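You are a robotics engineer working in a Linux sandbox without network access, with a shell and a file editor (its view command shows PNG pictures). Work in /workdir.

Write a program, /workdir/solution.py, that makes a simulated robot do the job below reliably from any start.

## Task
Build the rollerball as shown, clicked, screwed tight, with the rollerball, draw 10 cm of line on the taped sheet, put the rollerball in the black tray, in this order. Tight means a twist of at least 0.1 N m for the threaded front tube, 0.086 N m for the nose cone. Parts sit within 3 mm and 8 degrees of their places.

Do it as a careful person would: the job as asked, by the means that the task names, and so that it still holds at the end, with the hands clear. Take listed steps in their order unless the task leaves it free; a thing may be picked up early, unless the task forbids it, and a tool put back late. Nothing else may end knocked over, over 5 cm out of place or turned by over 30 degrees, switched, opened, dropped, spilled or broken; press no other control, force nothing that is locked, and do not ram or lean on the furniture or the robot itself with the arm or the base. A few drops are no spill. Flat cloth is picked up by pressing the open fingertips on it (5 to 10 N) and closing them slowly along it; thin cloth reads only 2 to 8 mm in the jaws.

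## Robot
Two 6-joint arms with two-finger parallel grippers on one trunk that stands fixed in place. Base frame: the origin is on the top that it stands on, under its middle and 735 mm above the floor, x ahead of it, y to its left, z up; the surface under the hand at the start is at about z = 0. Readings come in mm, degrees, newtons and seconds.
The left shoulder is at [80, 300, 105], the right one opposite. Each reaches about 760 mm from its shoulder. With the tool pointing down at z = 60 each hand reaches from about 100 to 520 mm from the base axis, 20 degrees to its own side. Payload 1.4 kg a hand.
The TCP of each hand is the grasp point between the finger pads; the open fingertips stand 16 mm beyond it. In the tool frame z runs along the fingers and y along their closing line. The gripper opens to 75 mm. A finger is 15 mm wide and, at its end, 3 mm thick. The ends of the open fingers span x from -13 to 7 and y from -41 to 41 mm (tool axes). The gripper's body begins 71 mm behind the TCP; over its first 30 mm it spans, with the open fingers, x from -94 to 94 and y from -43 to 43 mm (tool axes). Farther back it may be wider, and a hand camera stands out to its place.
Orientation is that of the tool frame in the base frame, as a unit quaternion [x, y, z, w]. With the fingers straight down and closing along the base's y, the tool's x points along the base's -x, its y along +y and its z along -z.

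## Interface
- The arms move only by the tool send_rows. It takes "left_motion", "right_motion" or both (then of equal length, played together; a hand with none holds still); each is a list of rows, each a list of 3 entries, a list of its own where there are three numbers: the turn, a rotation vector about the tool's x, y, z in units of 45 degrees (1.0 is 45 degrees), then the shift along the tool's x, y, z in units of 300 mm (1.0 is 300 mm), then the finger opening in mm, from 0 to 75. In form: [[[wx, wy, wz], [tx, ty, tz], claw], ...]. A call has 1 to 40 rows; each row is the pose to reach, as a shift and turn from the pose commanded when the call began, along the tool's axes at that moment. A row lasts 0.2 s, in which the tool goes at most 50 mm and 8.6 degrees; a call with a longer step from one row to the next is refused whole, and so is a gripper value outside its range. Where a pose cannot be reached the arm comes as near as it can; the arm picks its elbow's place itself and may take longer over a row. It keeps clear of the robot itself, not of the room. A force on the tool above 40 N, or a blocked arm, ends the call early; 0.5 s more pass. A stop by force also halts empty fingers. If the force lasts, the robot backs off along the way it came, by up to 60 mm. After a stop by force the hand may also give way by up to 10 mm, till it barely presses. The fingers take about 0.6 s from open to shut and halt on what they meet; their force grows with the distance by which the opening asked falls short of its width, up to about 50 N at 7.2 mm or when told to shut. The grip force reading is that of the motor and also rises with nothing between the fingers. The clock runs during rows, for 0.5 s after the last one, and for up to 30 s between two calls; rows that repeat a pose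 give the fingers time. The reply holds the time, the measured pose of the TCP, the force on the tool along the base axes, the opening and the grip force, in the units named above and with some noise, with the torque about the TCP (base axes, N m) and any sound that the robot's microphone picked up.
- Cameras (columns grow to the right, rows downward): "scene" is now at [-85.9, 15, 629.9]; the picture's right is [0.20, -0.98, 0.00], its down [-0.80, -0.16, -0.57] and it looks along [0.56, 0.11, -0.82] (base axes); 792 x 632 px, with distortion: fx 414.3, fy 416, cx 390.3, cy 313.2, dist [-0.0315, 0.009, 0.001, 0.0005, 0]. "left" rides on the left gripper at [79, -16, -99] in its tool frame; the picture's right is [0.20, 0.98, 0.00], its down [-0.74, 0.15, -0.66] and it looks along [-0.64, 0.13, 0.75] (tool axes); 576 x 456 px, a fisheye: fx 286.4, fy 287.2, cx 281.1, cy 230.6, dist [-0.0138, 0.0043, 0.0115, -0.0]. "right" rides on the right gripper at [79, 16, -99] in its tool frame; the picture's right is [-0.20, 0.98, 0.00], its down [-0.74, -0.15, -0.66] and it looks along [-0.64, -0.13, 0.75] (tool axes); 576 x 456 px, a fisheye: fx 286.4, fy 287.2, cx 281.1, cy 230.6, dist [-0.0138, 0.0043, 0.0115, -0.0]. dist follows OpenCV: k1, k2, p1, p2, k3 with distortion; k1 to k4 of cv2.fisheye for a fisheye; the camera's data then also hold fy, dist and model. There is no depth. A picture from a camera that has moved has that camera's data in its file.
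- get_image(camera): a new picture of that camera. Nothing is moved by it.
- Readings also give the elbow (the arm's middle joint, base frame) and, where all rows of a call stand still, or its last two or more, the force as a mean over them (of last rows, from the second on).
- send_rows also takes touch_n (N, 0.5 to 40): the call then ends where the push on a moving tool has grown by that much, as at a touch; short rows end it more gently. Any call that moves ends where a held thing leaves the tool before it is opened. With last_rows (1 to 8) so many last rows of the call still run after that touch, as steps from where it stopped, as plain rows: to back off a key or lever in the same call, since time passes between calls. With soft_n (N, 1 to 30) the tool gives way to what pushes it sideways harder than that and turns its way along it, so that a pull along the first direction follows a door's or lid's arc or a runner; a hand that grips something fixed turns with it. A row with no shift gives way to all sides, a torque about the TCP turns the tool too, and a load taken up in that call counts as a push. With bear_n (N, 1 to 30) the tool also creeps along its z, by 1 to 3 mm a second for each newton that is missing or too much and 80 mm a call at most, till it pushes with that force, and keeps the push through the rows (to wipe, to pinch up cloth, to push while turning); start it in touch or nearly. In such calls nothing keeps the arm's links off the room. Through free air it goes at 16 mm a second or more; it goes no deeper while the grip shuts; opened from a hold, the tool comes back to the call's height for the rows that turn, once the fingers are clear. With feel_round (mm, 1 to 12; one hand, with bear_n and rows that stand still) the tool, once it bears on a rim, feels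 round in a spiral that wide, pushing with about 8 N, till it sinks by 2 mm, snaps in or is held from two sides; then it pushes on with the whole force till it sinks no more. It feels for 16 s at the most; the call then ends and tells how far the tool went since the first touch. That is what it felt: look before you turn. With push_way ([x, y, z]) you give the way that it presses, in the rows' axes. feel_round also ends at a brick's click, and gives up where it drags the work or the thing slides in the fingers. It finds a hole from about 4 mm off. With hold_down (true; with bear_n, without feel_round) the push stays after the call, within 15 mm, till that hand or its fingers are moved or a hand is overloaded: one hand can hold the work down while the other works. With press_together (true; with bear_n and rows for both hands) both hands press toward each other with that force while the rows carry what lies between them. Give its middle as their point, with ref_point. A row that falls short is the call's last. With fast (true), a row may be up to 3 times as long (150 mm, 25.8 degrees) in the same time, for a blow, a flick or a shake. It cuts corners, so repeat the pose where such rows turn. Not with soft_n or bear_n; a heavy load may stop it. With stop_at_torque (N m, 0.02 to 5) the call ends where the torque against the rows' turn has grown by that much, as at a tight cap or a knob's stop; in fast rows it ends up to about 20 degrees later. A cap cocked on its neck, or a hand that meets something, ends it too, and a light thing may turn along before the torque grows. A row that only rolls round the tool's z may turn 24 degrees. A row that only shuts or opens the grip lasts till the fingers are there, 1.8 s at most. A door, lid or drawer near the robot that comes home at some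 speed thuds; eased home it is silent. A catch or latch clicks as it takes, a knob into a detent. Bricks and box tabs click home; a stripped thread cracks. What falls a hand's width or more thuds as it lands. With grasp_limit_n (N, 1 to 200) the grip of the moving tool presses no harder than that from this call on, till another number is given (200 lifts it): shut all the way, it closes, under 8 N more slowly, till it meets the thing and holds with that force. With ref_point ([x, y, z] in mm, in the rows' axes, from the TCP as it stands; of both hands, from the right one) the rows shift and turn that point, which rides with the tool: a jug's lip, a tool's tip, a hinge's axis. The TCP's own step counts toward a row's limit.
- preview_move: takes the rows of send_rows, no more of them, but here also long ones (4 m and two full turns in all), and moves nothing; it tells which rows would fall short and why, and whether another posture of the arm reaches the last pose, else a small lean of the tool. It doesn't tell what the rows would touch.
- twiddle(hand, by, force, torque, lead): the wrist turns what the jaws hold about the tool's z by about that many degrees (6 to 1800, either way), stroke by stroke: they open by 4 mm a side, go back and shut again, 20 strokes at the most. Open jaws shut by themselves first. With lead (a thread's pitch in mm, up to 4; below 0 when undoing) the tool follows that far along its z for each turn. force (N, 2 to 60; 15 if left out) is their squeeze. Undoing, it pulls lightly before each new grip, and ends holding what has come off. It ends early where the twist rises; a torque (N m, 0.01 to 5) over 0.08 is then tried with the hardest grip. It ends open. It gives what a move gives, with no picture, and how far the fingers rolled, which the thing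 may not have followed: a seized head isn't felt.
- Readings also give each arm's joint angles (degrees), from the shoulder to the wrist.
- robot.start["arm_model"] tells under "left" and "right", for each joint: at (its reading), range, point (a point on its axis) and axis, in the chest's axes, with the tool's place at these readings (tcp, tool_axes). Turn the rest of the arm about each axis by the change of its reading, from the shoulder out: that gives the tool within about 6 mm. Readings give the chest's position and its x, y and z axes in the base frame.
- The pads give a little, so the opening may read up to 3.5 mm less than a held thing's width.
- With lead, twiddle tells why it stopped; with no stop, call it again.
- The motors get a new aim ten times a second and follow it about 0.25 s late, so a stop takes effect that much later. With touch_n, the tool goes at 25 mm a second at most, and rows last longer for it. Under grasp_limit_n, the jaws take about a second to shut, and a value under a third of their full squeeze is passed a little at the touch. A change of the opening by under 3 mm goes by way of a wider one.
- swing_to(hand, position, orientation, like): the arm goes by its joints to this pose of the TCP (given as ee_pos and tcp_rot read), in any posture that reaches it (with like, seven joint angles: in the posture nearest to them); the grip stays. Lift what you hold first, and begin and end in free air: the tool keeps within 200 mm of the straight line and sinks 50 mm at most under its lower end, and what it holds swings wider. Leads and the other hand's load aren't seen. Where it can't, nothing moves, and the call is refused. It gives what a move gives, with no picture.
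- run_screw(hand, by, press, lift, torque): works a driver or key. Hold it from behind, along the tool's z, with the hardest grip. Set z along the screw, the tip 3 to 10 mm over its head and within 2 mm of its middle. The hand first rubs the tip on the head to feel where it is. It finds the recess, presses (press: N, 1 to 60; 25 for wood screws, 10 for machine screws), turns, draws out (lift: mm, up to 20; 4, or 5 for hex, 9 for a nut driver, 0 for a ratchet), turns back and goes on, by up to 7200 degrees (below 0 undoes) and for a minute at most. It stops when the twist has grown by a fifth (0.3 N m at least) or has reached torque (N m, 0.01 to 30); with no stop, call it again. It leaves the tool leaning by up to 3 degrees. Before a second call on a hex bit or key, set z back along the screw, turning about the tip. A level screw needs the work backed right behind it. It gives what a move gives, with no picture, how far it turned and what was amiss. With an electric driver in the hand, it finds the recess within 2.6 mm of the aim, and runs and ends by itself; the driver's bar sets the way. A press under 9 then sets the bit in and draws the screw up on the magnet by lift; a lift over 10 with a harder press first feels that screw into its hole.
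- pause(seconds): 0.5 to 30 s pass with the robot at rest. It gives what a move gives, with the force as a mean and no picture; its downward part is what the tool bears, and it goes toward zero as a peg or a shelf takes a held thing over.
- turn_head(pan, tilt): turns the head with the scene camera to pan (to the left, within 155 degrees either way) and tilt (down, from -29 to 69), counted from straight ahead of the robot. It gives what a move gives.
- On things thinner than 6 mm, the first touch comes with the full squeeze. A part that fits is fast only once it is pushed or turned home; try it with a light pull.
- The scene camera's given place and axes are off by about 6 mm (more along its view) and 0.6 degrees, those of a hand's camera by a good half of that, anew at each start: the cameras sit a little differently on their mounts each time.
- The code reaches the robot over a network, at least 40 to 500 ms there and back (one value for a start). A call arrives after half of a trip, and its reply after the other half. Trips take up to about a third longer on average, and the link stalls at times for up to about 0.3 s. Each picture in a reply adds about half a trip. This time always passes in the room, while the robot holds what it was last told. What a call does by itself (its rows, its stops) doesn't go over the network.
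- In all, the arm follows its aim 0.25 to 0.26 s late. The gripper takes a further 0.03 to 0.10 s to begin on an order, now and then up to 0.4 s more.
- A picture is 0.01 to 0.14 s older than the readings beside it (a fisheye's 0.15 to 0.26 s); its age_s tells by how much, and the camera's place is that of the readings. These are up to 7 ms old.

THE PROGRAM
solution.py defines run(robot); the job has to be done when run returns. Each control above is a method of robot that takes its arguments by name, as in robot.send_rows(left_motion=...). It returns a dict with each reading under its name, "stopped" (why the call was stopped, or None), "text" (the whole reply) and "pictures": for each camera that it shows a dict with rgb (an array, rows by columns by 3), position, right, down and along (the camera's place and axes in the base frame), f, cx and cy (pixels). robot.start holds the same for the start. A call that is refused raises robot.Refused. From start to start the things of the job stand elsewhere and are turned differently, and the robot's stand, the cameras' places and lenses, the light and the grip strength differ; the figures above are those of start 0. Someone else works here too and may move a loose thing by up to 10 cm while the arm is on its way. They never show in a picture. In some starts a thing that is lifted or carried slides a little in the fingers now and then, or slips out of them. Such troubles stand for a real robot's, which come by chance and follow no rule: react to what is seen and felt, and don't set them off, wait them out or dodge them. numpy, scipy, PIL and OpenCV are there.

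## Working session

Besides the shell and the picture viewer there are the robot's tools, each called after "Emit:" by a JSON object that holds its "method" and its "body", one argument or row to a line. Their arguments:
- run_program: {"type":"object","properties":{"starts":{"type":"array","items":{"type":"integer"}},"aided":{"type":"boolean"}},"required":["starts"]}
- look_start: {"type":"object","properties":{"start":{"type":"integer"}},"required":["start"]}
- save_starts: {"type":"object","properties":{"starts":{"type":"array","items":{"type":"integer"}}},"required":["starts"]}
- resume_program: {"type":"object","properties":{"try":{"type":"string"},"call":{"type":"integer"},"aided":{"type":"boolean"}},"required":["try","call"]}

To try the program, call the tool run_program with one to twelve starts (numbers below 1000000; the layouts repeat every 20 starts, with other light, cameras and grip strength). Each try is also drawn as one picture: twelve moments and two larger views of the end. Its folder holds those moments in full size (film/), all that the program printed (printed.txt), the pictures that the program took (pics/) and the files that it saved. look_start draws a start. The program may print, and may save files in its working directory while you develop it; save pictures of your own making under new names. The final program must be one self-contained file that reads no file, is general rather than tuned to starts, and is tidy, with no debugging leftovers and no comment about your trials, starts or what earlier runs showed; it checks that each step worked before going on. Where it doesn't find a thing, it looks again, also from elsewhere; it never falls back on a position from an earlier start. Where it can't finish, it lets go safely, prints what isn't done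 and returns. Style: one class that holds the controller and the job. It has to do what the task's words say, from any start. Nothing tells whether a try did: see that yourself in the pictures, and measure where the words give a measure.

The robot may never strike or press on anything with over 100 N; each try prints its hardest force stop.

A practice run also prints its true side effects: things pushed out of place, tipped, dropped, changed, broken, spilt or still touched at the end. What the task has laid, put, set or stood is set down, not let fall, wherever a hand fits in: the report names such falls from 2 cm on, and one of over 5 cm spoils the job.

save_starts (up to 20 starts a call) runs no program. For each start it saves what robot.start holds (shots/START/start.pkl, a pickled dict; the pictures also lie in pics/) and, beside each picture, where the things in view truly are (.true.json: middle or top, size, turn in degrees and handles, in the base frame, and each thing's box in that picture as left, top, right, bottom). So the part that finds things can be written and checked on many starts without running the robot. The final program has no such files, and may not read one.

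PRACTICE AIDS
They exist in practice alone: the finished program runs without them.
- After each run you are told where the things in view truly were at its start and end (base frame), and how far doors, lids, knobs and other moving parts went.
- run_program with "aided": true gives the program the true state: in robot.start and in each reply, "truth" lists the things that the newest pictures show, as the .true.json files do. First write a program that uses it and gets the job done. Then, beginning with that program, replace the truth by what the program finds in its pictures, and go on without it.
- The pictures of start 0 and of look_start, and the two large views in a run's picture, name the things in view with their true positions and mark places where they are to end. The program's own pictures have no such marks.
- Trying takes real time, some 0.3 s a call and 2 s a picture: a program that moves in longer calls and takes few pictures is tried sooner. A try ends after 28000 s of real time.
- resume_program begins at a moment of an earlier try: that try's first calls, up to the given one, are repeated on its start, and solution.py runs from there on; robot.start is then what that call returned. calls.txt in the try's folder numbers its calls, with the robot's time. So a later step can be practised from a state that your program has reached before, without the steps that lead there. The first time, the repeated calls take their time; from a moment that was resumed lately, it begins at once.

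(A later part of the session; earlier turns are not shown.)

View /workdir/v/lines_all.png

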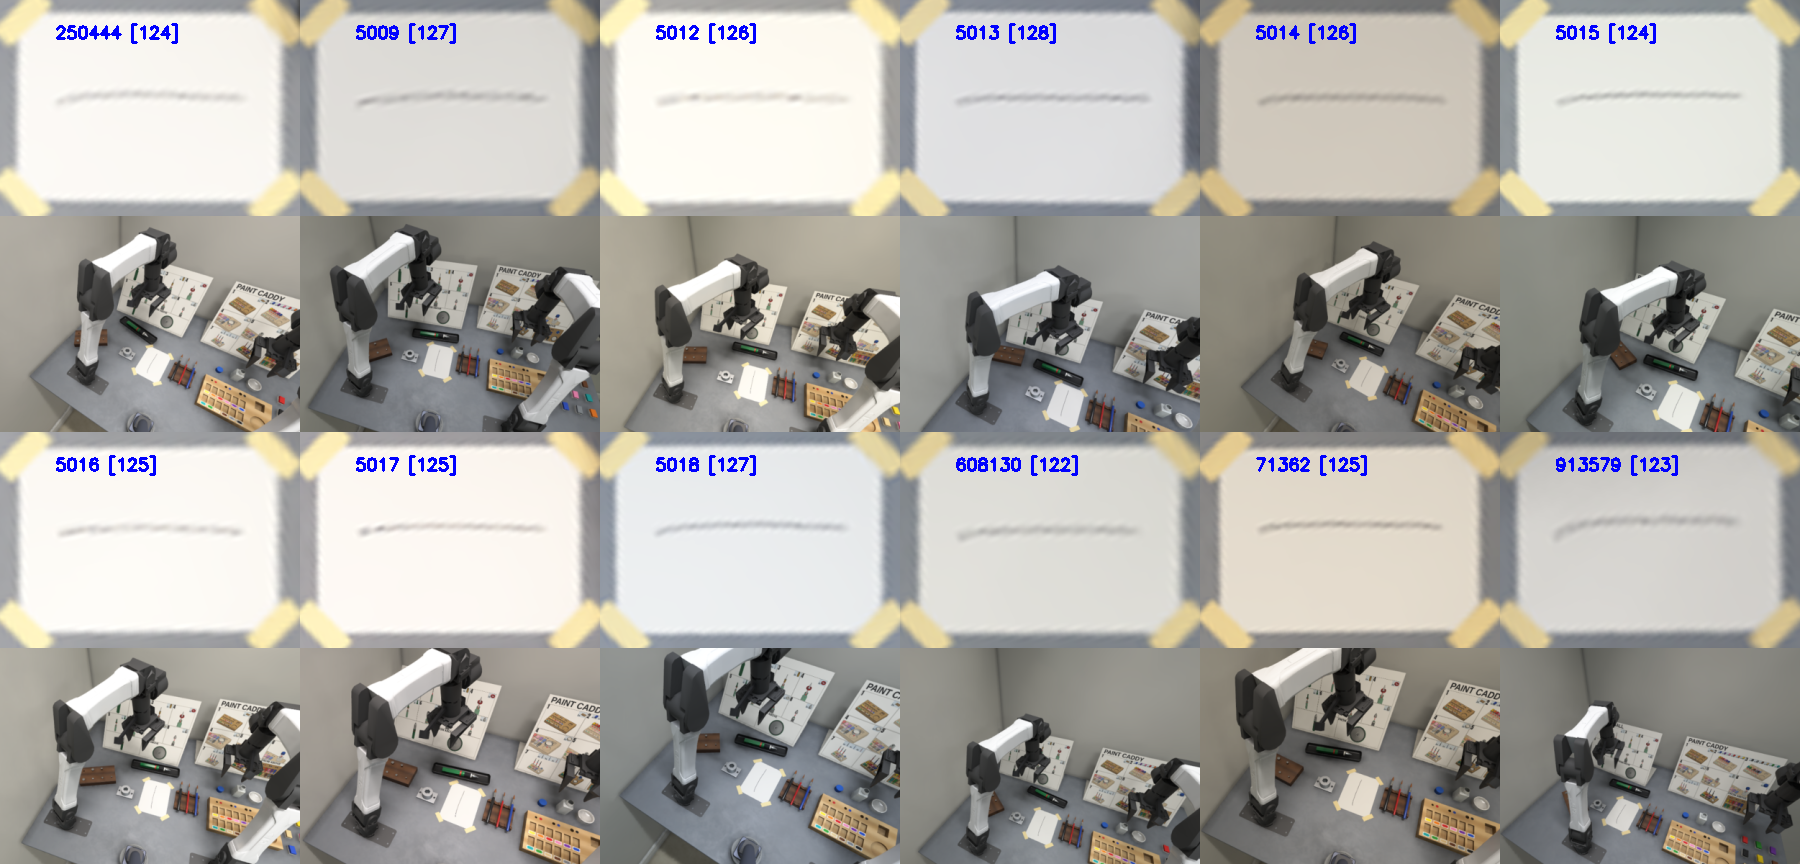

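View /workdir/v/a.png

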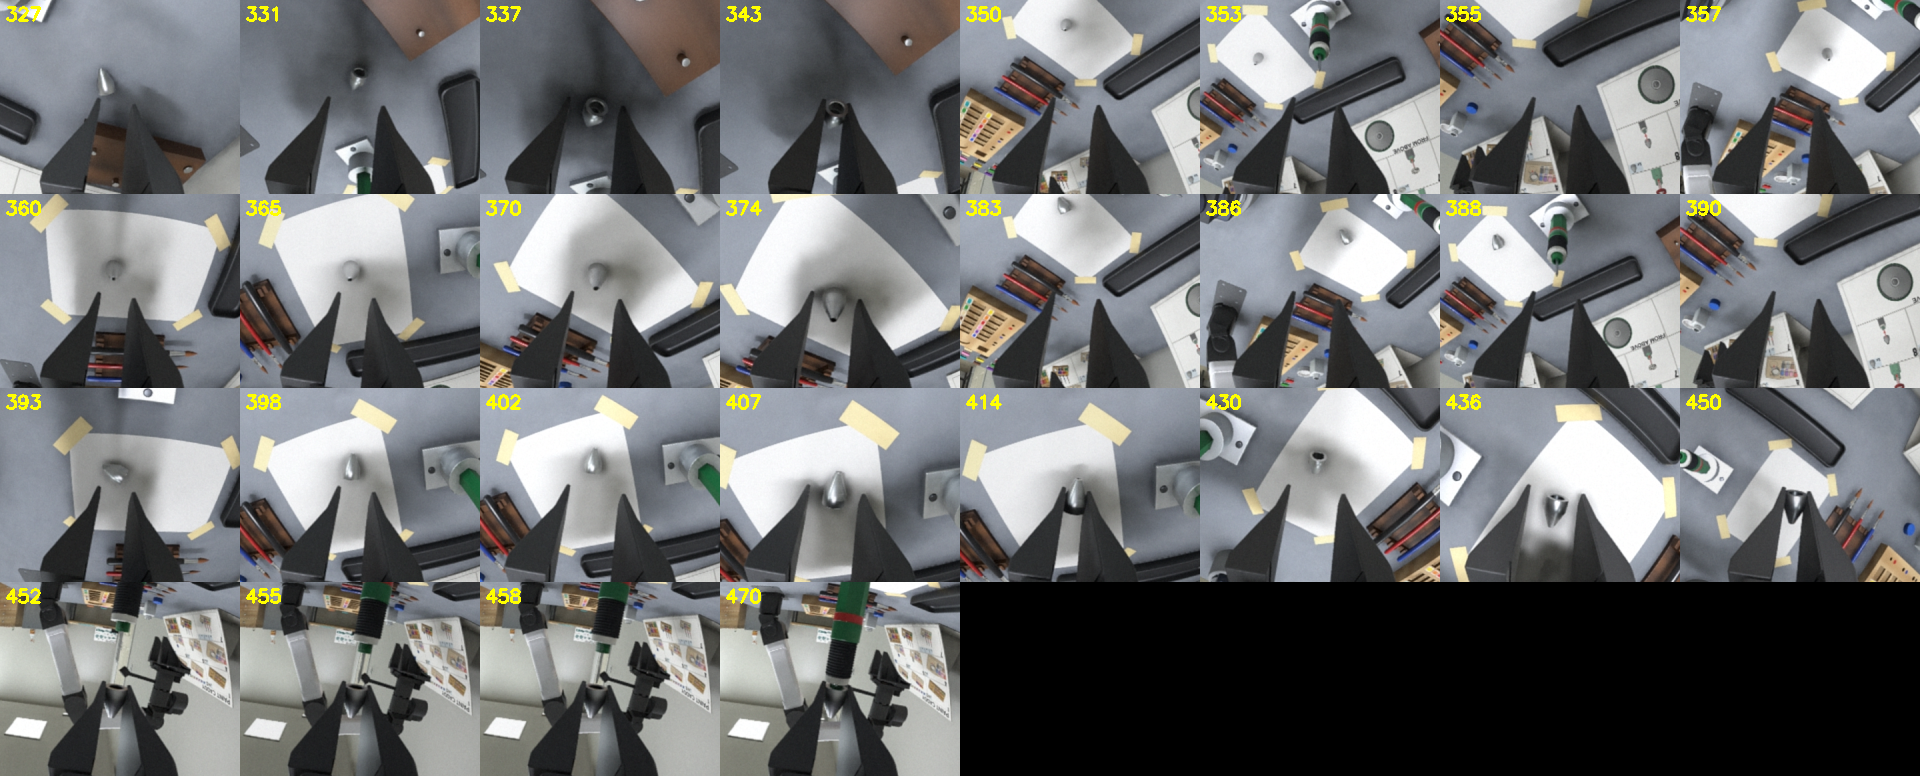

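```bash
cd /workdir; cmp solution.py runs/047_start913579/solution.py && cmp solution.py runs/046_start4000/solution.py && echo "tested file in place"; grep -n "open(\|pickle\|imread\|imwrite\|truth\|np.load" solution.py; grep -n "print(" solution.py; grep -c "^class " solution.py
```

```text
tested file in place
1627:        print(f'The line is {drawn} mm long.')
1705:                print(f'Trouble: {trouble}.')
1734:        print('Not done: ' + ', '.join(step[0] for step in steps) + '.' if steps else 'The job is done.')
1
```

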